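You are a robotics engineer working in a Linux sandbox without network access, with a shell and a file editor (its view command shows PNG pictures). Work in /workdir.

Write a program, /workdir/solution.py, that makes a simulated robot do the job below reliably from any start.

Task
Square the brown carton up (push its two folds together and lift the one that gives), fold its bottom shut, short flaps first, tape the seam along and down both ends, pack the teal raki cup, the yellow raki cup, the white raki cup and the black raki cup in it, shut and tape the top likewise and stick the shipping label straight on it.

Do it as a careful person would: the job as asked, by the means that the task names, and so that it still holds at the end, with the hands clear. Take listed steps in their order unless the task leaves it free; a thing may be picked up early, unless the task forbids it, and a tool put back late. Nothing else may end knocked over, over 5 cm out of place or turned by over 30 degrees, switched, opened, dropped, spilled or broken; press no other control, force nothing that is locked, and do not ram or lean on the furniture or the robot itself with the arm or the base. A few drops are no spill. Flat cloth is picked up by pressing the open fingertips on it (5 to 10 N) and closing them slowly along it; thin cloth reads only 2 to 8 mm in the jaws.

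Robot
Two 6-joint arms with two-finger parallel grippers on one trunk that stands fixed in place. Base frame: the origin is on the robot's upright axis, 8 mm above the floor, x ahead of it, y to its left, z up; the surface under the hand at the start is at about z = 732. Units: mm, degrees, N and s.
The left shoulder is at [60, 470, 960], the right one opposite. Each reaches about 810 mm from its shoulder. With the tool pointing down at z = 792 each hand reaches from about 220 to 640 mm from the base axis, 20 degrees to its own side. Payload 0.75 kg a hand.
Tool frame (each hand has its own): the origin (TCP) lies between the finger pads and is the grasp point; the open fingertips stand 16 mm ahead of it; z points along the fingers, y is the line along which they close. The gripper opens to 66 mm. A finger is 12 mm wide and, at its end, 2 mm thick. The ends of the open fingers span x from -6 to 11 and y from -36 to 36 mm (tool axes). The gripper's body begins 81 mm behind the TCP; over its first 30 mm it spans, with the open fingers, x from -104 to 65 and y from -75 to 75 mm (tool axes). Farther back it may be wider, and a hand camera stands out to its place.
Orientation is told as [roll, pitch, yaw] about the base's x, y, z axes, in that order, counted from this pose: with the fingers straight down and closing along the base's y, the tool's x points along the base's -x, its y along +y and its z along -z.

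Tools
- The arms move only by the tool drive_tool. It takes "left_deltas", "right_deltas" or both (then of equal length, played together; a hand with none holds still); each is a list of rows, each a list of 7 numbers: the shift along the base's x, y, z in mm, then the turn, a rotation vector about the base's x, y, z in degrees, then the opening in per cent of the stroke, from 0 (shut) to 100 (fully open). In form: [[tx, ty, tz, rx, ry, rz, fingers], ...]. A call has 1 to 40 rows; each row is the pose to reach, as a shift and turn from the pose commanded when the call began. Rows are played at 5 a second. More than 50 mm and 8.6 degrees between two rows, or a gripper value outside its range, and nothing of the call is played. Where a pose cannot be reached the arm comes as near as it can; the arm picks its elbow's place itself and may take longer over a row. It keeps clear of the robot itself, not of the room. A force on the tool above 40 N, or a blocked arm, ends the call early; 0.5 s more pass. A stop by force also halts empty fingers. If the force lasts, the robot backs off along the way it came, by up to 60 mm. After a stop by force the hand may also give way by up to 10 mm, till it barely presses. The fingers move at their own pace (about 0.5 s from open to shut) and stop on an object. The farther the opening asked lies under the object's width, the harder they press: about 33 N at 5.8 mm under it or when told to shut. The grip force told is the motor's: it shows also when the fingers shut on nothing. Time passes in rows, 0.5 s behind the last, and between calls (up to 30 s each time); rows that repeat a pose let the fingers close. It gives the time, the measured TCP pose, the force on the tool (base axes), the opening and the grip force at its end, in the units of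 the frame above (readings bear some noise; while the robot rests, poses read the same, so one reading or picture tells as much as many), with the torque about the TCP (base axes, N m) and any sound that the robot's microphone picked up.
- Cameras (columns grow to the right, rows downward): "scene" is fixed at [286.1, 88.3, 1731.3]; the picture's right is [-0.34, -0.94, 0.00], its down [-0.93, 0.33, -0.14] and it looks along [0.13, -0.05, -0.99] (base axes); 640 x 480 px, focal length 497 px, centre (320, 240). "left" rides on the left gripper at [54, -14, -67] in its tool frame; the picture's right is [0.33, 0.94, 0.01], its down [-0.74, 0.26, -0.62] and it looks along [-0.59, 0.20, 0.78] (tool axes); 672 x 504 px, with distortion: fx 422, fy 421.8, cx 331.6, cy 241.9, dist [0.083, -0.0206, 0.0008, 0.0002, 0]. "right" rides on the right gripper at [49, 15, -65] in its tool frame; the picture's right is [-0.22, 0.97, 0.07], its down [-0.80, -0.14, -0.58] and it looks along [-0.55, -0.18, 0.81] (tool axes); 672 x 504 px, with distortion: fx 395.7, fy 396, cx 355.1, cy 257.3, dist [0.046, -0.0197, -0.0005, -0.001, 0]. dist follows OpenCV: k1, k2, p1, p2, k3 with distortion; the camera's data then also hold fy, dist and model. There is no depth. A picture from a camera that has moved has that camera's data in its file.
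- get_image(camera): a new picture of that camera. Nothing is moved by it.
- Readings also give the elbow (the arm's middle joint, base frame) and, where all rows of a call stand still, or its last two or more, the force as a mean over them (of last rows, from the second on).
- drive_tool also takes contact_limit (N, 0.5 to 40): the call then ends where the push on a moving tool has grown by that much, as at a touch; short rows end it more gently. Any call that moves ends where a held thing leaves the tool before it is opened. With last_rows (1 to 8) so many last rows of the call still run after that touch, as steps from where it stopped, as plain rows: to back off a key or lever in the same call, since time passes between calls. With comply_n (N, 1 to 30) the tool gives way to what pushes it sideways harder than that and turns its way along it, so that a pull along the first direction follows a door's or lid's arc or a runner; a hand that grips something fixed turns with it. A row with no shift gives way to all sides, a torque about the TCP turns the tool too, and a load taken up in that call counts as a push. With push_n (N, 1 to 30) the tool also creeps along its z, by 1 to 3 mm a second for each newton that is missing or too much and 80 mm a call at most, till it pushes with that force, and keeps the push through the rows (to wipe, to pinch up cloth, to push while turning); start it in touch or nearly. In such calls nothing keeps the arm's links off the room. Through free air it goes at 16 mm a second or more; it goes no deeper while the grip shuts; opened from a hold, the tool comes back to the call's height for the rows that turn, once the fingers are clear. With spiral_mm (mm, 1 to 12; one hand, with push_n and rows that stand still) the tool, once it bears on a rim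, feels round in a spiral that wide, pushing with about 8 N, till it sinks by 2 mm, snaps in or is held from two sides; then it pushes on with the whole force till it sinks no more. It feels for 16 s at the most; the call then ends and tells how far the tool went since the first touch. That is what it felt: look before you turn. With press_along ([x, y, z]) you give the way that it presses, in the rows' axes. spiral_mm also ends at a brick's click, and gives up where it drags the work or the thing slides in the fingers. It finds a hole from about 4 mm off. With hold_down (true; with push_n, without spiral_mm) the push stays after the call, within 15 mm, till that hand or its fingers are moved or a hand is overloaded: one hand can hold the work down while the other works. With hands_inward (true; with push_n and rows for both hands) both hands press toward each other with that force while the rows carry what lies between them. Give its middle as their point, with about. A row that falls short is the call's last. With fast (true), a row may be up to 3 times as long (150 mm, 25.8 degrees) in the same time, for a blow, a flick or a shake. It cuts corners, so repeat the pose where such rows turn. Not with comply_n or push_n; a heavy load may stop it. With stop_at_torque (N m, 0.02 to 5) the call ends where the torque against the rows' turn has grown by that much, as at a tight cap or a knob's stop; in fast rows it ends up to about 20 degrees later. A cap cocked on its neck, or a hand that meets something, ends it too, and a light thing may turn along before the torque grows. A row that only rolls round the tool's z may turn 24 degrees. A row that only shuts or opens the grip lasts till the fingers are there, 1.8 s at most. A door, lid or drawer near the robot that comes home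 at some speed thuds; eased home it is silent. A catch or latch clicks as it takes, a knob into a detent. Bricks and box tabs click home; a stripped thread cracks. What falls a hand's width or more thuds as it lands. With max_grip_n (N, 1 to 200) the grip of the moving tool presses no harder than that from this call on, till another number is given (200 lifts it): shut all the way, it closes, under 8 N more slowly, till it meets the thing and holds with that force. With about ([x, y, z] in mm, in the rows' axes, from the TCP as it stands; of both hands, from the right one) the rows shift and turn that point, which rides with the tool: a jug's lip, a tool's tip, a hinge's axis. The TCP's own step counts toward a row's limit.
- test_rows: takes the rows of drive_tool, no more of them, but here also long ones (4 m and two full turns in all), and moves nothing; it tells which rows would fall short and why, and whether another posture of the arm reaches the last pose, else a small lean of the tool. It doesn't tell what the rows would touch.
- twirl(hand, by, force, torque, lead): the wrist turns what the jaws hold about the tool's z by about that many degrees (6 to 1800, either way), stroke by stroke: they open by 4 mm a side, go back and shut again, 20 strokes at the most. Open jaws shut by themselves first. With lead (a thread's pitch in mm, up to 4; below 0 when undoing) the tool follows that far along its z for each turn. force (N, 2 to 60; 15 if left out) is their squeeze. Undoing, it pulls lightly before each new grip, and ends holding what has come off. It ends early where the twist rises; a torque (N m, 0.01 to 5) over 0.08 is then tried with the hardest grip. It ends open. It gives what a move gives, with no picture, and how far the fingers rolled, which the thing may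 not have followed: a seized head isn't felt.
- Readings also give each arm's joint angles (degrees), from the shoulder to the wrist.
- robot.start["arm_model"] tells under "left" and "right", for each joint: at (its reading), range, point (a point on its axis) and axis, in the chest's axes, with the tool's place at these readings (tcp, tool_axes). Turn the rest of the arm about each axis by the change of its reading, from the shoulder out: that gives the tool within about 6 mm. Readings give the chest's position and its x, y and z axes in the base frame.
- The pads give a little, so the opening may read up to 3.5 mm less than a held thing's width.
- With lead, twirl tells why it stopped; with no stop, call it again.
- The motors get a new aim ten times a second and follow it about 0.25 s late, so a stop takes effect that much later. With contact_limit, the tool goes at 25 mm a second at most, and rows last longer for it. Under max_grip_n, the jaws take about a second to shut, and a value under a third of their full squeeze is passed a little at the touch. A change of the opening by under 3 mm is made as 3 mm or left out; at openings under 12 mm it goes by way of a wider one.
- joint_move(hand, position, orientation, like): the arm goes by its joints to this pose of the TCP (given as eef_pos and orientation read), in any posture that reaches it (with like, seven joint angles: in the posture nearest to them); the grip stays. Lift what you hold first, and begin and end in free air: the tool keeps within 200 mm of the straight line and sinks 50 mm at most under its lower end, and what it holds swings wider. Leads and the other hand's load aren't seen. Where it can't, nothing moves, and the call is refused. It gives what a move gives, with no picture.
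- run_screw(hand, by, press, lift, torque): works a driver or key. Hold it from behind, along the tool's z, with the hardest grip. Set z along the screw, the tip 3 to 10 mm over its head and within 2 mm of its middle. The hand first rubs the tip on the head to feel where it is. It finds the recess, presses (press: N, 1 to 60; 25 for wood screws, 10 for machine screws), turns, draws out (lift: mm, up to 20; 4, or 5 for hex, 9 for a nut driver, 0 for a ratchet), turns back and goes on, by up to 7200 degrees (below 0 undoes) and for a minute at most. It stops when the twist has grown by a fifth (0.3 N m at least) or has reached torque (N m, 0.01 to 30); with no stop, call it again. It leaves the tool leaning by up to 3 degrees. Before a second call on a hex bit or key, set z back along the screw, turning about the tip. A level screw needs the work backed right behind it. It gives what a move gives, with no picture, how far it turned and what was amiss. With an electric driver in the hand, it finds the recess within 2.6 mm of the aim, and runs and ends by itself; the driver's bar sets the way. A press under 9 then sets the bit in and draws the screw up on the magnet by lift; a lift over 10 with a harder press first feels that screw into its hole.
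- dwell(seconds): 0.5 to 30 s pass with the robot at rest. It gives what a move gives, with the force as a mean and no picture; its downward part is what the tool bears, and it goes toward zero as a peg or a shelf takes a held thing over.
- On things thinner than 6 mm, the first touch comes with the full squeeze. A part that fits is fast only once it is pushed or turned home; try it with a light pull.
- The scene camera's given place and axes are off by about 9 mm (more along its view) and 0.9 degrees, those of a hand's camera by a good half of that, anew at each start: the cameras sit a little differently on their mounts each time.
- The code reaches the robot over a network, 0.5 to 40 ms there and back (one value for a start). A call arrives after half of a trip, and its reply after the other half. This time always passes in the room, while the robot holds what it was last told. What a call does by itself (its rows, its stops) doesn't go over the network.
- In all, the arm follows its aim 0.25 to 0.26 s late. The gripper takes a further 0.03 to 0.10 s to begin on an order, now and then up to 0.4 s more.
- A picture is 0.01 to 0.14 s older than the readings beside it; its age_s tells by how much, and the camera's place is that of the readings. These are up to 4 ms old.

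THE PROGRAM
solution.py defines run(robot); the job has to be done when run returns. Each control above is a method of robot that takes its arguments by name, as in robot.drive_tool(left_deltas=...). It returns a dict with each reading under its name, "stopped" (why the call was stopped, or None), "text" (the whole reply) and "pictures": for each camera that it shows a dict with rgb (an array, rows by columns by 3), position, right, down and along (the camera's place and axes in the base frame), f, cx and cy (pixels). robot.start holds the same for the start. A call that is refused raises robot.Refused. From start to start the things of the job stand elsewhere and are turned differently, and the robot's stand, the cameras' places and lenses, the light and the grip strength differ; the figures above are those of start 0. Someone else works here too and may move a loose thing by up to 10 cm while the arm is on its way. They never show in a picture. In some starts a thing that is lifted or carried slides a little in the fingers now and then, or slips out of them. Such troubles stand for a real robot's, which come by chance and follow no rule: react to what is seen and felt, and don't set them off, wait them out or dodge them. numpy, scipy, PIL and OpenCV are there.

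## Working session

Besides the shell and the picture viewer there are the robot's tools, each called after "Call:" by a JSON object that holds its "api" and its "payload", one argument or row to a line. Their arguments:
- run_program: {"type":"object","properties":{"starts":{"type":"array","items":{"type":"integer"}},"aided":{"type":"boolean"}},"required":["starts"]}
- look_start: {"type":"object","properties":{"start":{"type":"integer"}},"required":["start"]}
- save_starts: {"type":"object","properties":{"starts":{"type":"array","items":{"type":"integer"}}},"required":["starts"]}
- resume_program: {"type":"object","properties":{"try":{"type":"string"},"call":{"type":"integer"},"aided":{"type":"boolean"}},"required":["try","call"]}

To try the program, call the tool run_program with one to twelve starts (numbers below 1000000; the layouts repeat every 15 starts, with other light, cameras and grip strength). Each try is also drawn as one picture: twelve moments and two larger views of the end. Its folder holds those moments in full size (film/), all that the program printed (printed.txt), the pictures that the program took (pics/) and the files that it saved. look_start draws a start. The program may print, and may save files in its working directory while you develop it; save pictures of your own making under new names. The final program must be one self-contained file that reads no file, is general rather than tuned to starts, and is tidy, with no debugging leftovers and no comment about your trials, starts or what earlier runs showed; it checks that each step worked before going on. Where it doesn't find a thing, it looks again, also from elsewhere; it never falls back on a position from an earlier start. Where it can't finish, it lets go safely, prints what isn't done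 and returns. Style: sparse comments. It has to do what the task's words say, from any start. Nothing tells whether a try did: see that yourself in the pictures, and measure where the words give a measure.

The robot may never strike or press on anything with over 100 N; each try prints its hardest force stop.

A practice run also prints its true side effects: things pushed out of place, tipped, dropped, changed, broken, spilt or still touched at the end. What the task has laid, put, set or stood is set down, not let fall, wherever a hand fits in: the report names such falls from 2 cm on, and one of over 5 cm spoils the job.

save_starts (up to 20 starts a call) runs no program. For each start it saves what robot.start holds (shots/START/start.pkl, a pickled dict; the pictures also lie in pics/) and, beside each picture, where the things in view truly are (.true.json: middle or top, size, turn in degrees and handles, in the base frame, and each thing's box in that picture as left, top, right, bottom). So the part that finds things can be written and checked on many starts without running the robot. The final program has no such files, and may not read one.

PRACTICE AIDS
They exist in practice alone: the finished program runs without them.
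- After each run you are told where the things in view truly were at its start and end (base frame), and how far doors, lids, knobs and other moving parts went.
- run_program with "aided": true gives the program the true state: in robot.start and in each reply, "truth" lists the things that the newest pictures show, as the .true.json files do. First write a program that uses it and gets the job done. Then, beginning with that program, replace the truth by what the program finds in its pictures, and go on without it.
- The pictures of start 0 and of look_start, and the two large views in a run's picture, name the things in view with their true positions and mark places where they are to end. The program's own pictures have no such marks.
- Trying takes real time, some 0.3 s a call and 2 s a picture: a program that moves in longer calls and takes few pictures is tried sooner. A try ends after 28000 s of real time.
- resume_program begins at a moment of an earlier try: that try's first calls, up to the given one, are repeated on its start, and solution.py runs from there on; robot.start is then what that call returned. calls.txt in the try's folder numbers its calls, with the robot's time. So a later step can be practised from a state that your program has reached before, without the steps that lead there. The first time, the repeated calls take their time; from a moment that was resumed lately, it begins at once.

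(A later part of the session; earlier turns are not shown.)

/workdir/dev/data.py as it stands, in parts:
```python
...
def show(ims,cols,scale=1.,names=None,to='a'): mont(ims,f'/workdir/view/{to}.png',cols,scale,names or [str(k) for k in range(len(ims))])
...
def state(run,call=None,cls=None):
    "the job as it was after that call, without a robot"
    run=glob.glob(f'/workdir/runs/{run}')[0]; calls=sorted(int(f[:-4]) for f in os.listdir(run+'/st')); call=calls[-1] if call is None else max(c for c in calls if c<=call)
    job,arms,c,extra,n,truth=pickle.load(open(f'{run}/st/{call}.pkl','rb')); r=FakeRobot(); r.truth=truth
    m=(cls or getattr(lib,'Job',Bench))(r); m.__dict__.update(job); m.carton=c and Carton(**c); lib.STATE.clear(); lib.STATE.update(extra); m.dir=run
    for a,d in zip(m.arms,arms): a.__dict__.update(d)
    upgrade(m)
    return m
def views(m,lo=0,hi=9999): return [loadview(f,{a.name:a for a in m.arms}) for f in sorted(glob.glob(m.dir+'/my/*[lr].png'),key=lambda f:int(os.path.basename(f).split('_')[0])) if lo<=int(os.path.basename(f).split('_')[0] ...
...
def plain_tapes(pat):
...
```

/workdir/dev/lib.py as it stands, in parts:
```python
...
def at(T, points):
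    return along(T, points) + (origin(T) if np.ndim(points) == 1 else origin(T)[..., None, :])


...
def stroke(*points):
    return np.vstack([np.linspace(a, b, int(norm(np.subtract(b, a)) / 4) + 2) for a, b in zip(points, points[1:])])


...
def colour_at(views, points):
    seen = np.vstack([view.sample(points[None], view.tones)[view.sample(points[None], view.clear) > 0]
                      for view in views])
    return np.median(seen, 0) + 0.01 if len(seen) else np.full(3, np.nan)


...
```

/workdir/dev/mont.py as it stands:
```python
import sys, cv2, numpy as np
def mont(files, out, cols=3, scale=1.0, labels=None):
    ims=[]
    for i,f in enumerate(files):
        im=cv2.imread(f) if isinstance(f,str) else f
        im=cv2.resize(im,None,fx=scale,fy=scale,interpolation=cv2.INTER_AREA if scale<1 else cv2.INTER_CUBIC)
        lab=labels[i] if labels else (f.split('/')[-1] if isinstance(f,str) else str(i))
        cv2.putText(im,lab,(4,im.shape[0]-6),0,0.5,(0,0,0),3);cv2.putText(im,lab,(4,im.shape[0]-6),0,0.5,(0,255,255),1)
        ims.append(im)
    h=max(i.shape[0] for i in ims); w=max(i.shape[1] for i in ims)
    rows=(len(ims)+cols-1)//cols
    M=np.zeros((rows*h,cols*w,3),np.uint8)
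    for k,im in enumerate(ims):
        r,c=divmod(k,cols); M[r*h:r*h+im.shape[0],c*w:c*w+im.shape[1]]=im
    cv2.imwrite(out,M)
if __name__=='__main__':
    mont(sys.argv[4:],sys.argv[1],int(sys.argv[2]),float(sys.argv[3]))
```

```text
truly, parts that move: brown carton back bottom flap turns from 90 (shut) to 0 (open) degrees: 0 at the start, -13.4 to 90.4 on the way, 90 at the end; brown carton back wall turns from 90 (shut) to 0 (open) degrees: 178 at the start, 45 to 178 on the way, 90.3 at the end; brown carton front bottom flap turns from 90 (shut) to 0 (open) degrees: -0 at the start, -0.1 to 90.3 on the way, 90 at the end; brown carton left bottom flap turns from 90 (shut) to 0 (open) degrees: 0 at the start, 0 to 104.9 on the way, 89.7 at the end; brown carton right wall turns from 90 (shut) to 0 (open) degrees: 2 at the start, 2 to 91.6 on the way, 89.7 at the end; brown carton left wall turns from 90 (shut) to 0 (open) degrees: 2 at the start, 2 to 135 on the way, 89.7 at the end; brown carton back top flap turns from 90 (shut) to 0 (open) degrees: 0 at the start, -6 to 90.3 on the way, 90.2 at the end; brown carton right top flap turns from 90 (shut) to 0 (open) degrees: -0 at the start, -0.1 to 103.9 on the way, 90 at the end

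start 139: the program ran to its end; ended at 1925 s after 831 calls; force stops 0; side effects: none; picture: runs/128_start139/film.png
truly, at the start (base frame, mm): teal raki cup middle [313.0, -239.0, 757.0], turned 135.0 degrees; brown carton inside top [323.0, 150.0, 805.0], turned -87.0 degrees; yellow raki cup middle [393.0, -349.0, 757.0], turned -101.0 degrees; white raki cup middle [561.0, -103.0, 757.0], turned 135.0 degrees; black raki cup middle [435.0, -174.0, 757.0], turned -135.0 degrees; shipping label middle [575.0, -322.0, 807.0], turned -57.0 degrees; brown carton back bottom flap middle [289.0, 8.0, 743.0], turned to 0.0 degrees (shut 90.0, open 0.0); brown carton back wall middle [370.0, 12.0, 743.0], turned to 178.0 degrees (shut 90.0, open 0.0); brown carton right wall middle [371.0, -13.0, 736.0], turned to 2.0 degrees (shut 90.0, open 0.0); brown carton front bottom flap middle [281.0, 147.0, 734.0], turned to 0.0 degrees (shut 90.0, open 0.0); brown carton left bottom flap middle [283.0, 173.0, 740.0], turned to 0.0 degrees (shut 90.0, open 0.0); brown carton left wall middle [361.0, 177.0, 740.0], turned to 2.0 degrees (shut 90.0, open 0.0); brown carton back top flap middle [451.0, 17.0, 743.0], turned to 0.0 degrees (shut 90.0, open 0.0); brown carton right top flap middle [449.0, -8.0, 736.0], turned to -0.0 degrees (shut 90.0, open 0.0); brown carton front top flap middle [443.0, 157.0, 734.0], turned to 0.0 degrees (shut 90.0, open 0.0); brown carton left top flap middle [438.0, 181.0, 740.0], turned to 0.0 degrees (shut 90.0, open 0.0)
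truly, at the end (base frame, mm): shipping label middle [440.0, 59.0, 827.0], turned -41.0 degrees; loop handle middle [424.0, 578.0, 771.0], turned -17.0 degrees; slate slab middle [366.0, 623.0, 744.0], turned -84.0 degrees; red tape gun middle [404.0, 389.0, 761.0], turned 13.0 degrees; loop handle middle [440.0, 674.0, 771.0], turned 6.0 degrees; blue t-shirt middle [576.0, -655.0, 758.0], its own corners (two of the hem, then the upper outer ends) [[524.0, -683.0, 738.0], [545.0, -634.0, 734.0], [589.0, -687.0, 733.0], [559.0, -510.0, 739.0]], the middle of its top edge [612.0, -612.0, 734.0], 20% lying open
truly, parts that move: brown carton back bottom flap turns from 90 (shut) to 0 (open) degrees: 0 at the start, -9.7 to 90.4 on the way, 90 at the end; brown carton back wall turns from 90 (shut) to 0 (open) degrees: 178 at the start, 45 to 178 on the way, 90.1 at the end; brown carton right wall turns from 90 (shut) to 0 (open) degrees: 2 at the start, 2 to 91.2 on the way, 89.9 at the end; brown carton front bottom flap turns from 90 (shut) to 0 (open) degrees: 0 at the start, 0 to 90.3 on the way, 90 at the end; brown carton left bottom flap turns from 90 (shut) to 0 (open) degrees: 0 at the start, 0 to 102.6 on the way, 89.7 at the end; brown carton left wall turns from 90 (shut) to 0 (open) degrees: 2 at the start, 2 to 135 on the way, 89.9 at the end; brown carton back top flap turns from 90 (shut) to 0 (open) degrees: 0 at the start, -5.5 to 90.3 on the way, 90.2 at the end; brown carton right top flap turns from 90 (shut) to 0 (open) degrees: -0 at the start, -0 to 105 on the way, 89.9 at the end

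start 140: the program ran to its end; ended at 2109 s after 926 calls; force stops 0; side effects: none; picture: runs/128_start140/film.png
truly, at the start (base frame, mm): teal raki cup middle [298.0, -161.0, 764.0], turned 113.0 degrees; brown carton inside top [340.0, -22.0, 812.0], turned 21.0 degrees; yellow raki cup middle [400.0, -148.0, 764.0], turned -28.0 degrees; white raki cup middle [349.0, -213.0, 764.0], turned 1.0 degrees; black raki cup middle [569.0, -76.0, 764.0], turned 83.0 degrees; shipping label middle [517.0, -218.0, 814.0], turned -75.0 degrees; brown carton left wall middle [302.0, 6.0, 746.0], turned to 2.0 degrees (shut 90.0, open 0.0); brown carton left top flap middle [274.0, 78.0, 746.0], turned to 0.0 degrees (shut 90.0, open 0.0); brown carton front top flap middle [296.0, 91.0, 740.0], turned to -0.0 degrees (shut 90.0, open 0.0); brown carton left bottom flap middle [330.0, -67.0, 746.0], turned to 0.0 degrees (shut 90.0, open 0.0); brown carton back wall middle [456.0, 65.0, 749.0], turned to 178.0 degrees (shut 90.0, open 0.0); brown carton front bottom flap middle [355.0, -61.0, 740.0], turned to -0.0 degrees (shut 90.0, open 0.0); brown carton back top flap middle [427.0, 141.0, 749.0], turned to 0.0 degrees (shut 90.0, open 0.0); brown carton back bottom flap middle [485.0, -11.0, 749.0], turned to 0.0 degrees (shut 90.0, open 0.0); label feeder middle [542.0, -211.0, 776.0], turned -75.0 degrees; blue t-shirt middle [499.0, -577.0, 765.0], its own corners (two of the hem, then the upper outer ends) [[446.0, -605.0, 744.0], [467.0, -556.0, 740.0], [511.0, -610.0, 739.0], [485.0, -432.0, 745.0]], the middle of its top edge [535.0, -536.0, 740.0], 20% lying open
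truly, at the end (base frame, mm): brown carton middle [486.0, 25.0, 786.0], turned -131.0 degrees; shipping label middle [452.0, 56.0, 833.0], turned -41.0 degrees; clay leaf middle [325.0, 668.0, 767.0], turned -85.0 degrees; clay rosette middle [247.0, 661.0, 767.0], turned -85.0 degrees; loop handle middle [404.0, 675.0, 779.0], turned 5.0 degrees; red tape gun middle [392.0, 368.0, 767.0], turned -32.0 degrees; blue t-shirt middle [499.0, -577.0, 765.0], its own corners (two of the hem, then the upper outer ends) [[446.0, -605.0, 744.0], [467.0, -556.0, 740.0], [511.0, -610.0, 739.0], [485.0, -432.0, 745.0]], the middle of its top edge [535.0, -536.0, 740.0], 20% lying open; slate slab middle [322.0, 706.0, 751.0], turned -85.0 degrees; clay leaf middle [319.0, 743.0, 767.0], turned -85.0 degrees; clay rosette middle [240.0, 736.0, 767.0], turned -85.0 degrees; loop handle middle [397.0, 750.0, 779.0], turned 5.0 degrees
truly, parts that move: brown carton left wall turns from 90 (shut) to 0 (open) degrees: 2 at the start, 2 to 135 on the way, 89.9 at the end; brown carton left top flap turns from 90 (shut) to 0 (open) degrees: 0 at the start, 0 to 105 on the way, 90 at the end; brown carton front top flap turns from 90 (shut) to 0 (open) degrees: -0 at the start, -7.4 to 90.4 on the way, 90.3 at the end; brown carton left bottom flap turns from 90 (shut) to 0 (open) degrees: 0 at the start, 0 to 106.9 on the way, 89.7 at the end; brown carton back wall turns from 90 (shut) to 0 (open) degrees: 178 at the start, 45 to 178 on the way, 90.1 at the end; brown carton front bottom flap turns from 90 (shut) to 0 (open) degrees: -0 at the start, -0 to 90.3 on the way, 90 at the end; brown carton back top flap turns from 90 (shut) to 0 (open) degrees: 0 at the start, -5.7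 to 90.3 on the way, 90.2 at the end; brown carton back bottom flap turns from 90 (shut) to 0 (open) degrees: 0 at the start, -7.7 to 90.4 on the way, 90 at the end

start 141: the program ran to its end; ended at 1902 s after 845 calls; force stops 0; side effects: none; picture: runs/128_start141/film.png
truly, at the start (base frame, mm): brown carton middle [390.0, 214.0, 749.0], turned -59.0 degrees; teal raki cup middle [431.0, -74.0, 773.0], turned -154.0 degrees; brown carton inside top [356.0, 194.0, 821.0], turned -59.0 degrees; yellow raki cup middle [589.0, -26.0, 773.0], turned -177.0 degrees; white raki cup middle [358.0, -27.0, 773.0], turned 64.0 degrees; black raki cup middle [519.0, -14.0, 773.0], turned 145.0 degrees; shipping label middle [560.0, -167.0, 823.0], turned -120.0 degrees; brown carton left bottom flap middle [311.0, 195.0, 756.0], turned to 0.0 degrees (shut 90.0, open 0.0); brown carton front bottom flap middle [320.0, 172.0, 749.0], turned to -0.0 degrees (shut 90.0, open 0.0); brown carton back bottom flap middle [394.0, 53.0, 758.0], turned to 0.0 degrees (shut 90.0, open 0.0); brown carton left wall middle [377.0, 236.0, 756.0], turned to 2.0 degrees (shut 90.0, open 0.0); brown carton back wall middle [463.0, 95.0, 758.0], turned to 178.0 degrees (shut 90.0, open 0.0); brown carton left top flap middle [443.0, 276.0, 756.0], turned to 0.0 degrees (shut 90.0, open 0.0); brown carton front top flap middle [459.0, 257.0, 749.0], turned to -0.0 degrees (shut 90.0, open 0.0); label feeder middle [583.0, -180.0, 785.0], turned -120.0 degrees; brown carton back top flap middle [532.0, 137.0, 758.0], turned to 0.0 degrees (shut 90.0, open 0.0)
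truly, at the end (base frame, mm): brown carton middle [479.0, 30.0, 795.0], turned -132.0 degrees; shipping label middle [445.0, 62.0, 842.0], turned -41.0 degrees; blue t-shirt middle [509.0, -532.0, 774.0], its own corners (two of the hem, then the upper outer ends) [[454.0, -555.0, 753.0], [479.0, -509.0, 749.0], [518.0, -566.0, 749.0], [507.0, -386.0, 755.0]], the middle of its top edge [548.0, -494.0, 749.0], 20% lying open; clay rosette middle [359.0, 719.0, 777.0], turned -90.0 degrees; red tape gun middle [512.0, 511.0, 776.0], turned -5.0 degrees; clay leaf middle [437.0, 720.0, 777.0], turned -90.0 degrees; loop handle middle [516.0, 720.0, 789.0], turned 0.0 degrees; slate slab middle [437.0, 760.0, 760.0], turned -90.0 degrees; loop handle middle [515.0, 802.0, 789.0], turned 0.0 degrees
truly, parts that move: brown carton left bottom flap turns from 90 (shut) to 0 (open) degrees: 0 at the start, 0 to 104.6 on the way, 89.7 at the end; brown carton front bottom flap turns from 90 (shut) to 0 (open) degrees: -0 at the start, -0 to 90.3 on the way, 90 at the end; brown carton back bottom flap turns from 90 (shut) to 0 (open) degrees: 0 at the start, -6.6 to 90.4 on the way, 90 at the end; brown carton left wall turns from 90 (shut) to 0 (open) degrees: 2 at the start, 2 to 135 on the way, 89.5 at the end; brown carton back wall turns from 90 (shut) to 0 (open) degrees: 178 at the start, 45 to 178 on the way, 90.5 at the end; brown carton left top flap turns from 90 (shut) to 0 (open) degrees: 0 at the start, 0 to 103.5 on the way, 90 at the end; brown carton front top flap turns from 90 (shut) to 0 (open) degrees: -0 at the start, -4.8 to 90.4 on the way, 90.3 at the end; brown carton back top flap turns from 90 (shut) to 0 (open) degrees: 0 at the start, -5.8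 to 90.3 on the way, 90.2 at the end

start 142: the program ran to its end; ended at 1968 s after 852 calls; force stops 0; side effects: none; picture: runs/128_start142/film.png
truly, at the start (base frame, mm): brown carton middle [472.0, 71.0, 751.0], turned -90.0 degrees; teal raki cup middle [374.0, -305.0, 774.0], turned -58.0 degrees; brown carton inside top [432.0, 71.0, 823.0], turned -90.0 degrees; yellow raki cup middle [446.0, -394.0, 774.0], turned 70.0 degrees; white raki cup middle [393.0, -216.0, 774.0], turned 126.0 degrees; black raki cup middle [278.0, -176.0, 774.0], turned 14.0 degrees; shipping label middle [570.0, -307.0, 825.0], turned -116.0 degrees; brown carton front bottom flap middle [390.0, 70.0, 751.0], turned to 0.0 degrees (shut 90.0, open 0.0); brown carton left bottom flap middle [394.0, 96.0, 758.0], turned to 0.0 degrees (shut 90.0, open 0.0); brown carton back bottom flap middle [391.0, -69.0, 760.0], turned to 0.0 degrees (shut 90.0, open 0.0); brown carton right bottom flap middle [395.0, -95.0, 754.0], turned to -0.0 degrees (shut 90.0, open 0.0); brown carton left wall middle [472.0, 96.0, 758.0], turned to 2.0 degrees (shut 90.0, open 0.0); brown carton back wall middle [473.0, -69.0, 760.0], turned to 178.0 degrees (shut 90.0, open 0.0); brown carton right wall middle [473.0, -94.0, 754.0], turned to 2.0 degrees (shut 90.0, open 0.0); brown carton left top flap middle [549.0, 97.0, 758.0], turned to 0.0 degrees (shut 90.0, open 0.0); brown carton front top flap middle [553.0, 71.0, 751.0], turned to 0.0 degrees (shut 90.0, open 0.0)
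truly, at the end (base frame, mm): brown carton middle [480.0, 27.0, 797.0], turned -133.0 degrees; shipping label middle [451.0, 56.0, 845.0], turned -43.0 degrees; clay rosette middle [357.0, 537.0, 778.0], turned -92.0 degrees; clay leaf middle [432.0, 534.0, 778.0], turned -92.0 degrees; slate slab middle [434.0, 576.0, 762.0], turned -92.0 degrees; loop handle middle [507.0, 530.0, 788.0], turned -2.0 degrees; blue t-shirt middle [442.0, -719.0, 776.0], its own corners (two of the hem, then the upper outer ends) [[386.0, -739.0, 755.0], [414.0, -694.0, 751.0], [450.0, -753.0, 751.0], [447.0, -573.0, 757.0]], the middle of its top edge [483.0, -683.0, 751.0], 20% lying open; red tape gun middle [504.0, 278.0, 779.0], turned 17.0 degrees; label feeder middle [594.0, -319.0, 787.0], turned -116.0 degrees
truly, parts that move: brown carton front bottom flap turns from 90 (shut) to 0 (open) degrees: 0 at the start, 0 to 90.3 on the way, 90 at the end; brown carton left bottom flap turns from 90 (shut) to 0 (open) degrees: 0 at the start, 0 to 108.7 on the way, 89.7 at the end; brown carton back bottom flap turns from 90 (shut) to 0 (open) degrees: 0 at the start, -11.7 to 90.4 on the way, 90 at the end; brown carton right bottom flap turns from 90 (shut) to 0 (open) degrees: -0 at the start, -0 to 109.6 on the way, 89.7 at the end; brown carton left wall turns from 90 (shut) to 0 (open) degrees: 2 at the start, 2 to 135 on the way, 89.8 at the end; brown carton back wall turns from 90 (shut) to 0 (open) degrees: 178 at the start, 45 to 178 on the way, 90.2 at the end; brown carton right wall turns from 90 (shut) to 0 (open) degrees: 2 at the start, 2 to 91.8 on the way, 89.8 at the end; brown carton left top flap turns from 90 (shut) to 0 (open) degrees: 0 at the start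, 0 to 108.4 on the way, 90 at the end

start 143: the program ran to its end; ended at 1968 s after 880 calls; force stops 0; side effects: none; picture: runs/128_start143/film.png
truly, at the start (base frame, mm): teal raki cup middle [452.0, -5.0, 772.0], turned 129.0 degrees; brown carton inside top [460.0, 280.0, 819.0], turned -110.0 degrees; yellow raki cup middle [489.0, -66.0, 772.0], turned 131.0 degrees; white raki cup middle [411.0, -99.0, 772.0], turned 158.0 degrees; black raki cup middle [325.0, -15.0, 772.0], turned -65.0 degrees; shipping label middle [525.0, -204.0, 821.0], turned -90.0 degrees; brown carton back bottom flap middle [373.0, 163.0, 756.0], turned to 0.0 degrees (shut 90.0, open 0.0); brown carton right bottom flap middle [368.0, 138.0, 750.0], turned to -0.0 degrees (shut 90.0, open 0.0); brown carton back wall middle [450.0, 135.0, 756.0], turned to 178.0 degrees (shut 90.0, open 0.0); brown carton right wall middle [441.0, 111.0, 750.0], turned to 2.0 degrees (shut 90.0, open 0.0); brown carton front bottom flap middle [420.0, 294.0, 748.0], turned to 0.0 degrees (shut 90.0, open 0.0); brown carton left bottom flap middle [433.0, 317.0, 754.0], turned to 0.0 degrees (shut 90.0, open 0.0); brown carton left wall middle [505.0, 291.0, 754.0], turned to 2.0 degrees (shut 90.0, open 0.0); brown carton back top flap middle [526.0, 108.0, 756.0], turned to 0.0 degrees (shut 90.0, open 0.0); brown carton front top flap middle [574.0, 239.0, 748.0], turned to 0.0 degrees (shut 90.0, open 0.0); label feeder middle [551.0, -204.0, 783.0], turned -90.0 degrees
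truly, at the end (base frame, mm): brown carton middle [481.0, 21.0, 793.0], turned -131.0 degrees; shipping label middle [447.0, 53.0, 841.0], turned -41.0 degrees; red tape gun middle [472.0, 546.0, 775.0], turned 16.0 degrees; blue t-shirt middle [554.0, -511.0, 772.0], its own corners (two of the hem, then the upper outer ends) [[500.0, -536.0, 751.0], [524.0, -489.0, 748.0], [565.0, -545.0, 747.0], [548.0, -366.0, 753.0]], the middle of its top edge [592.0, -472.0, 748.0], 20% lying open; clay leaf middle [428.0, 766.0, 775.0], turned -128.0 degrees; slate slab middle [444.0, 778.0, 759.0], turned -88.0 degrees
truly, parts that move: brown carton back bottom flap turns from 90 (shut) to 0 (open) degrees: 0 at the start, -8.9 to 90.4 on the way, 90 at the end; brown carton right bottom flap turns from 90 (shut) to 0 (open) degrees: -0 at the start, -0 to 104.7 on the way, 89.7 at the end; brown carton back wall turns from 90 (shut) to 0 (open) degrees: 178 at the start, 45 to 178 on the way, 90.7 at the end; brown carton right wall turns from 90 (shut) to 0 (open) degrees: 2 at the start, 2 to 91.6 on the way, 89.3 at the end; brown carton front bottom flap turns from 90 (shut) to 0 (open) degrees: 0 at the start, 0 to 90.3 on the way, 90 at the end; brown carton left bottom flap turns from 90 (shut) to 0 (open) degrees: 0 at the start, 0 to 104.9 on the way, 89.7 at the end; brown carton left wall turns from 90 (shut) to 0 (open) degrees: 2 at the start, 2 to 135 on the way, 89.3 at the end; brown carton back top flap turns from 90 (shut) to 0 (open) degrees: 0 at the start, -5.5 to 90.3 on the way, 90.2 at the end
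```

```bash
cd /workdir; ./p <<'E'
ims,names=plain_tapes('128_*'); print(len(ims),names); show(ims[:30],6,.85,names[:30])
E
grep -n "def plain_tapes" -A22 dev/data.py | cut -c1-220; ls runs/128_start119 | head; ls runs/128_start119/pics | wc -l
```

```text
48 ['119 799', '119 807', '119 1132', '119 1139', '133 460', '133 468', '133 826', '133 833', '134 499', '134 507', '134 827', '134 835', '135 471', '135 480', '135 834', '135 841', '136 472', '136 480', '136 799', '136 806', '137 465', '137 474', '137 807', '137 815', '138 452', '138 460', '138 795', '138 802', '139 468', '139 476', '139 789', '139 797', '140 506', '140 513', '140 876', '140 884', '141 481', '141 488', '141 822', '141 830', '142 454', '142 462', '142 805', '142 813', '143 525', '143 533', '143 853', '143 861']
43:def plain_tapes(pat):
44-    "side views after each taping of tidy runs, and the last look at the label"
45-    ims=[];names=[]
46-    for run in sorted(glob.glob('/workdir/runs/'+pat)):
47-        F=sorted((int(os.path.basename(f).split('_')[0]),f) for f in glob.glob(run+'/pics/*t.png')); s=''.join(f[-7] for _,f in F).replace('e','l').replace('g','r')
48-        for i in range(5,len(F)-3):
49-            if s[i-5:i+4]=='rrlrrllrr' and F[i][0]-F[i-1][0]>20:
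50-                for k in(1,3): ims.append(np.uint8(255*(crop_brown(cv2.imread(F[i+k][1]),290)/255)**.75)); names.append(f"{run.split('start')[1]} {F[i+k][0]}")
51-    return ims,names
calls.txt
film
film.png
pics
printed.txt
solution.py
596
```

View /workdir/runs/128_start119/film.png

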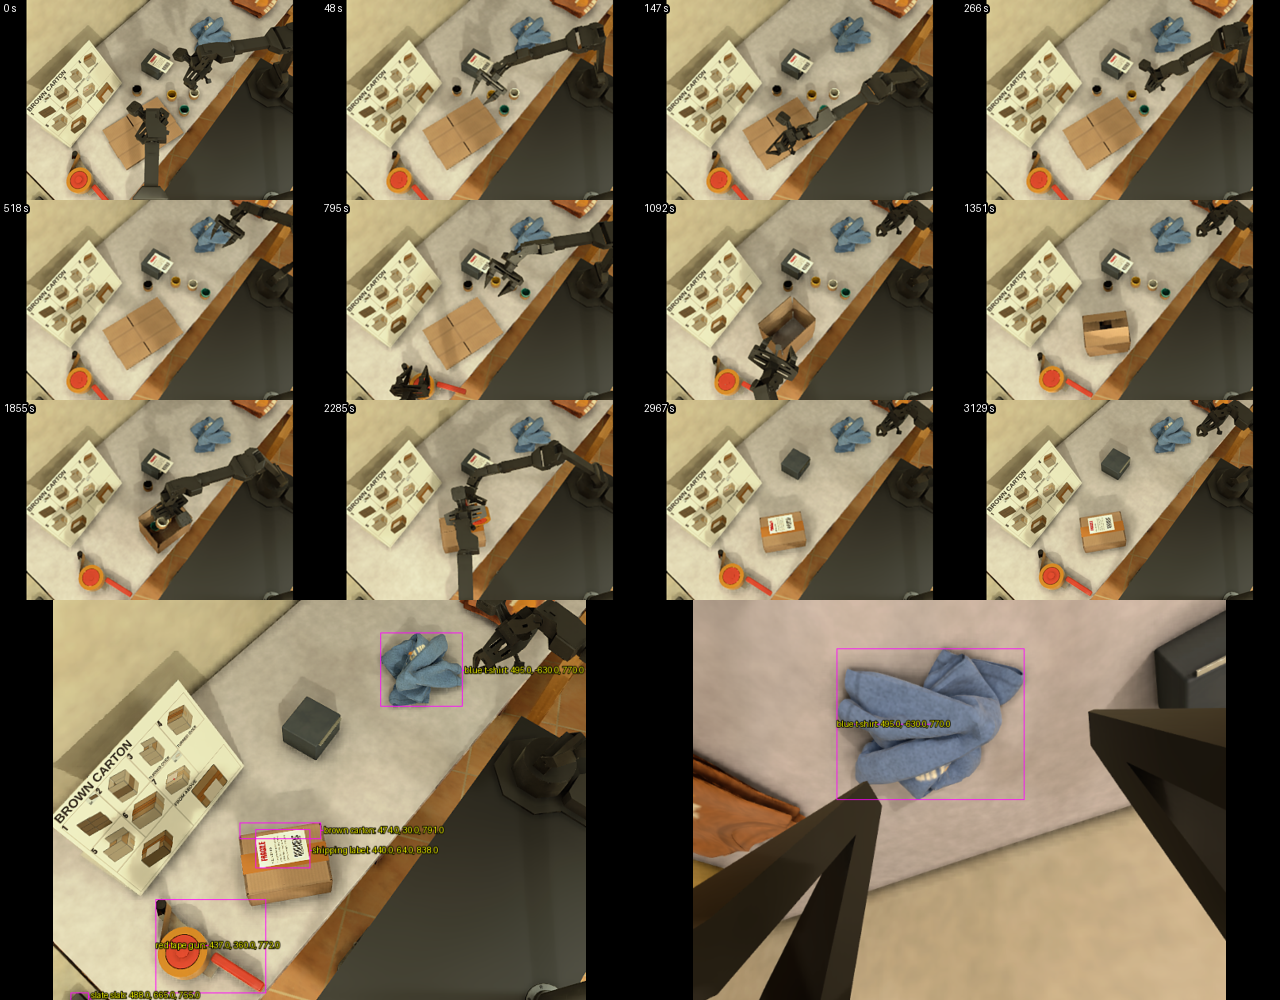

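```bash
cd /workdir && cp view/a.png view/tapes.png; grep "spot gun" runs/127_start119/out.txt | cut -c1-130 | head -12; ls runs/128_start119/pics | grep png | sed 's/_left.png/l/;s/_right.png/r/' | sort -n | tr '\n' ' ' | cut -c1-1900; cat src/45_vision.py | sed -n 1,98p
```

```text
#108 spot gun 27 [373 409 770][ 0  0 -7] 0.47 [ 0.   1.6  0.4 -0.2]
#163 spot gun 1 [373 409 770][ 0  0 -7] 0.0 [ 0.5  1.3  0.4 -0.1]
#169 spot gun 2 [373 409 770][ 0  0 -7] 0.0 [ 0.5  1.4  0.4 -0. ]
#204 spot gun 9 [373 409 770][ 0  0 -7] 0.45 [ 0.7  1.5  0.4 -0.1]
#412 spot gun 1 [386 455 770][  0   0 -19] 0.3 [0.9 1.  0.4 0.4]
#746 spot gun 1 [387 455 770][  0   0 -19] 0.29 [0.9 1.1 0.4 0.3]
#840 spot gun 1 [392 454 770][  0   0 -19] 0.29 [0.3 0.3 0.4 0.5]
#933 spot gun 1 [399 452 770][  0   0 -18] 0.29 [ 1.1 -0.1  0.4  0.7]
#962 spot gun 2 [374 437 770][  0   0 -17] 0.3 [0.1 0.8 0.4 0.2]
#967 spot gun 1 [375 438 770][  0   0 -17] 0.3 [0.7 1.1 0.4 0.3]
#1063 spot gun 1 [379 437 770][  0   0 -17] 0.29 [0.3 0.8 0.4 0.5]
#1159 spot gun 1 [380 436 770][  0   0 -17] 0.28 [ 0.3  1.6  0.4 -0. ]
000_scene.png 000l 000r 009l 013l 017l 022l 027r 031r 035r 040r 045r 052l 057l 063l 068l 072l 077l 082l 087l 091l 097r 101r 106r 110r 114r 118r 122r 127r 132r 140r 154r 167r 182r 195l 199l 203l 208l 211l 215l 219l 223r 227r 231r 235r 239r 246l 250l 253r 258r 265l 269l 272l 278l 281l 284l 288l 294r 297r 300r 303r 307r 322l 327l 330r 333r 336l 340l 347l 351l 355l 359l 364r 367r 370r 373r 377r 383l 386l 389l 395l 399l 403r 407r 413l 417l 420l 426l 430l 434r 438r 444l 449l 453l 477l 481l 484r 488r 492l 494r 533l 537l 540r 545r 550l 562l 565l 568r 572r 577l 579r 591l 595l 598r 602r 606l 608r 647l 650l 653r 657r 661l 673l 677l 680r 684r 688l 692l 698l 701l 704l 707l 712r 715r 718r 722r 726r 732l 740r 743r 745l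 751r 755r 795l 799l 803r 807r 811l 813r 822l 826l 830r 834r 839l 850l 854l 857r 862r 866r 873r 879r 884r 891r 898r 903r 912r 918r 923r 930r 936r 940l 944l 948l 952r 956r 968l 972l 976r 979r 983l 985r 995l 998l 1002r 1006r 1010l 1012r 1051l 1055l 1060r 1064r 1068l 1077r 1081r 1083l 1087r 1091r 1129l 1132l 1136r 1139r 1144r 1153l 1155l 1168l 1171l 1175r 1179r 1199l 1202l 1206r 1210r 1214l 1217l 1224l 1227l 1230l 1234l 1238r 1242r 1246r 1250r 1253r 1260l 1264l 1267r 1271r 1274l 1278l 1283l 1286l 1290l 1294l 1299r 1302r 1305r 1308r 1312r 1318l 1321l 1325r 1328r 1331l 1335l 1341l 1344l 1347l 1351l 1356r 1360r 1363r 1366r 1370r 1376l 1380l 1384r 1388r 1392l 1396l 1401l 1404l 1407l 1411l 1416r 1419r 1422r 1426r 1430r 1437l 1441l 1445r 1449r 1453l 1457l 1464l 1467l 1470l 1474l 1478r 1482r 1485r 1488r 1492r 1499l 1503l 1506r 1510r 1514l 1518l 1524l 1528l 1532l 1536l 1540r 1543r 1547r 1551r 1555r 
# ------------------------------------------------------------------ vision

CORNERS = grid([-1, 1], [-1, 1], [-1, 1]).reshape(-1, 3)


def corners(boxes):
    return [at(pose, CORNERS * half) for pose, half in boxes]


def ring(x, y, z, radius):
    angles = np.arange(0, 361, 10)
    return vec(x + radius * cos(angles), y + radius * sin(angles), z)


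def stroke(*points):
    return np.vstack([np.linspace(a, b, int(norm(np.subtract(b, a)) / 4) + 2) for a, b in zip(points, points[1:])])


def rectangle(x0, y0, x1, y1, z):
    return stroke((x0, y0, z), (x1, y0, z), (x1, y1, z), (x0, y1, z), (x0, y0, z))


def edges(outline):
    """The middles and directions of the short pieces that make up a list of lines."""
    a, b = np.vstack([line[:-1] for line in outline]), np.vstack([line[1:] for line in outline])
    long = norm(b - a) > 0.1
    return (a + b)[long] / 2, unit(b - a)[long]


def climb(score, start, spread, rounds=16, count=50):
    """The values near start that score best; score rates many rows of values at once."""
    random = np.random.default_rng(0)
    best, scatter = np.zeros(len(start)), np.eye(len(start))
    for _ in range(rounds):
        tries = random.multivariate_normal(best, scatter, count)
        good = tries[np.argsort(score(start + tries * spread))[-count // 5:]]
        scatter = 0.5 * scatter + 0.5 * (good - best).T @ (good - best) / len(good)
        best = good.mean(0)
    return start + best * spread


def edge_map(views, points):
    """Edges that the views agree on in a level grid of points, as complex numbers of twice their angle."""
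    total, count = 0, 0.7
    for view in views:
        seen = ndimage.binary_erosion(view.sample(points, view.clear) > 0, iterations=2)
        picture = view.sample(points, cv2.GaussianBlur(np.sqrt(view.tones), (0, 0), 1))
        slope = (cv2.Sobel(picture, -1, 0, 1) + 1j * cv2.Sobel(picture, -1, 1, 0)) ** 2
        slope = slope.mean(-1)
        total, count = total + seen * slope / (np.abs(slope) + 0.04), count + seen
    return total / count


def search(views, outline, points, yaws):
    """How well the outline fits at each of a level grid of points, and at which of the yaws."""
    found = edge_map(views, points)
    cell = points[1, 0, 0] - points[0, 0, 0]
    middles, directions = edges(outline)
    reach = int(norm(middles[:, :2]).max() / cell) + 3
    best, best_yaw = -1, 0
    for yaw in yaws:
        where, d = np.round(at(turn(2, yaw), middles) / cell).astype(int) + reach, along(turn(2, yaw), directions)
        stamp = np.zeros((2 * reach + 1,) * 2, complex)
        np.add.at(stamp, (where[:, 0], where[:, 1]), (d[:, 1] + 1j * d[:, 0]) ** 2 / len(d))
        fit = ndimage.gaussian_filter(fftconvolve(found, stamp[::-1, ::-1], "same").real, 0.6)
        best, best_yaw = np.maximum(best, fit), np.where(fit > best, yaw, best_yaw)
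    return best, best_yaw


def best_place(views, outline, points, yaws):
    fit, yaw = search(views, outline, points, yaws)
    k = np.unravel_index(fit.argmax(), fit.shape)
    return place(*points[k], yaw[k]), fit[k]


def contrast(views, outline, poses, reach=0.8):
    """How sharply the pictures change across a level outline at each of the poses."""
    middles, directions = edges(outline)
    sides = [at(poses, middles + side * np.cross(directions, Z)) for side in (-reach, reach)]
    total = 0
    for view in views:
        inner, outer = [np.sqrt(view.sample(side, view.tones)) for side in sides]
        total += (np.tanh(3 * norm(inner - outer)) * view.sample(sides[0], view.clear)).mean(-1)
    return total / len(views)


def cover(views, weights, solids):
    """The sum of each view's weights under the outline of convex solids, for many tries of them at once."""
    total = np.zeros(len(solids[0]))
    for view, weight in zip(views, weights):
        scale = len(weight) / len(view.rgb)
        drawn = [np.int32(((view.project(solid) + 0.5) * scale - 0.5) * 16) for solid in solids]
        for k in range(len(total)):
            mask = np.zeros(weight.shape, np.uint8)
            for solid in drawn:
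                cv2.fillConvexPoly(mask, cv2.convexHull(solid[k]), 1, shift=4)
            total[k] += cv2.mean(weight, mask)[0] * cv2.countNonZero(mask) / scale ** 2
    return total
```

View /workdir/view/a.png

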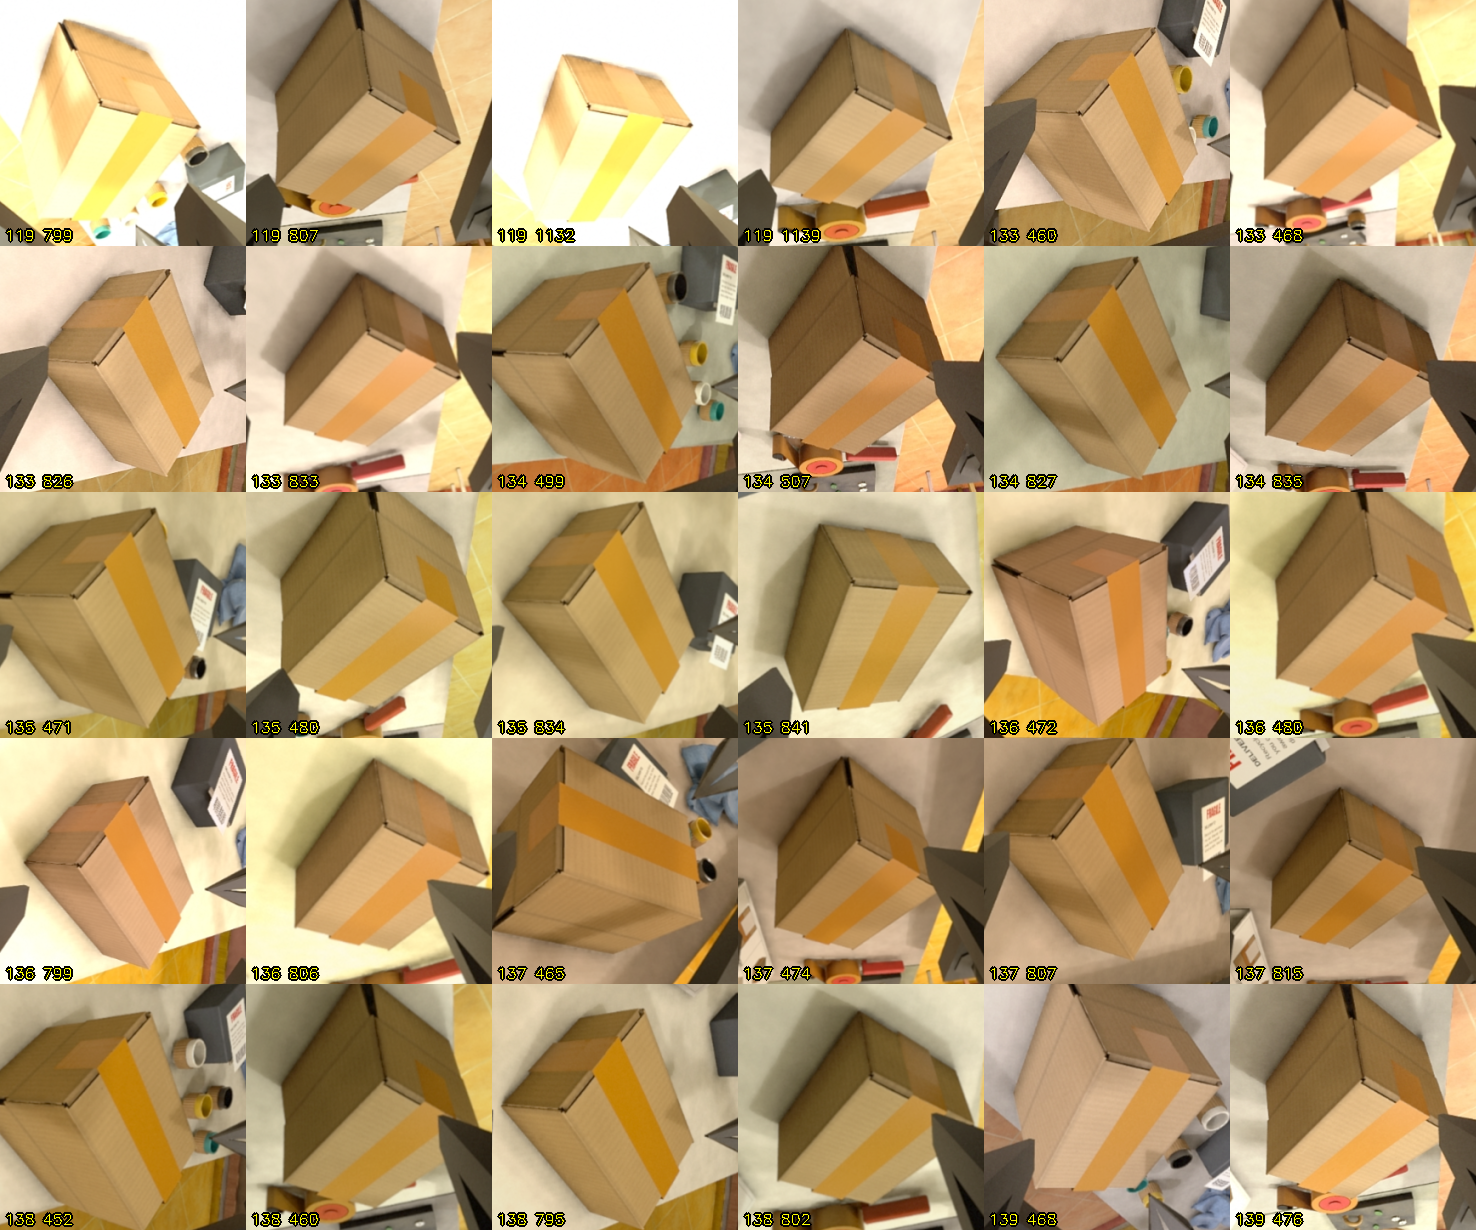

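```bash
cd /workdir && ./p <<'E'
ims,names=plain_tapes('128_*'); show(ims[30:],6,.85,names[30:]); os.system('cp /workdir/view/a.png /workdir/view/b.png')
for run,c,lo in (('127_start119',163,160),('127_start119',169,164),('127_start119',412,410),('127_start119',204,170),('127_start120',108,0),('127_start126',108,0),('127_start131',108,0)):
    m=state(run,max(c,120)); V=views(m,lo,c); g=m.things['gun']
    col=colour_at(V,at(g,stroke((-50,0,0),(50,0,0))))
    print(run,c,len(V),col.round(2),m.left.white.round(),(col*m.left.white).round())
ims=[cv2.imread(f'/workdir/runs/128_start119/pics/{k}_left.png') for k in (1224,1227,246,250)]
show(ims,4,.55,['a','b','c','d'])
E
grep -n "white" src/35_calibration.py src/20_arm.py | cut -c1-200
```

```text
127_start119 163 1 [1.  0.9 0.6] [255. 255. 255.] [257. 220. 157.]
127_start119 169 2 [1.  0.7 0.5] [255. 255. 255.] [255. 179. 119.]
127_start119 412 1 [1.  0.5 0.3] [255. 255. 255.] [258. 139.  85.]
127_start119 204 9 [1.  0.7 0.4] [255. 255. 255.] [257. 171. 106.]
127_start120 108 26 [0.9 0.4 0.4] [237. 194. 165.] [223.  77.  61.]
127_start126 108 26 [0.9 0.3 0.2] [184. 165. 138.] [156.  53.  26.]
127_start131 108 27 [0.7 0.2 0.2] [249. 228. 189.] [164.  42.  29.]
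src/35_calibration.py:57:    """Sets the arms' errors so that all views agree, and each camera's white. Returns the spots seen."""
src/35_calibration.py:82:        arm.white = np.median(colours[colours.min(1) >= np.percentile(colours.min(1), 55)], 0)
src/20_arm.py:42:        self.white = vec(200, 200, 200)
```

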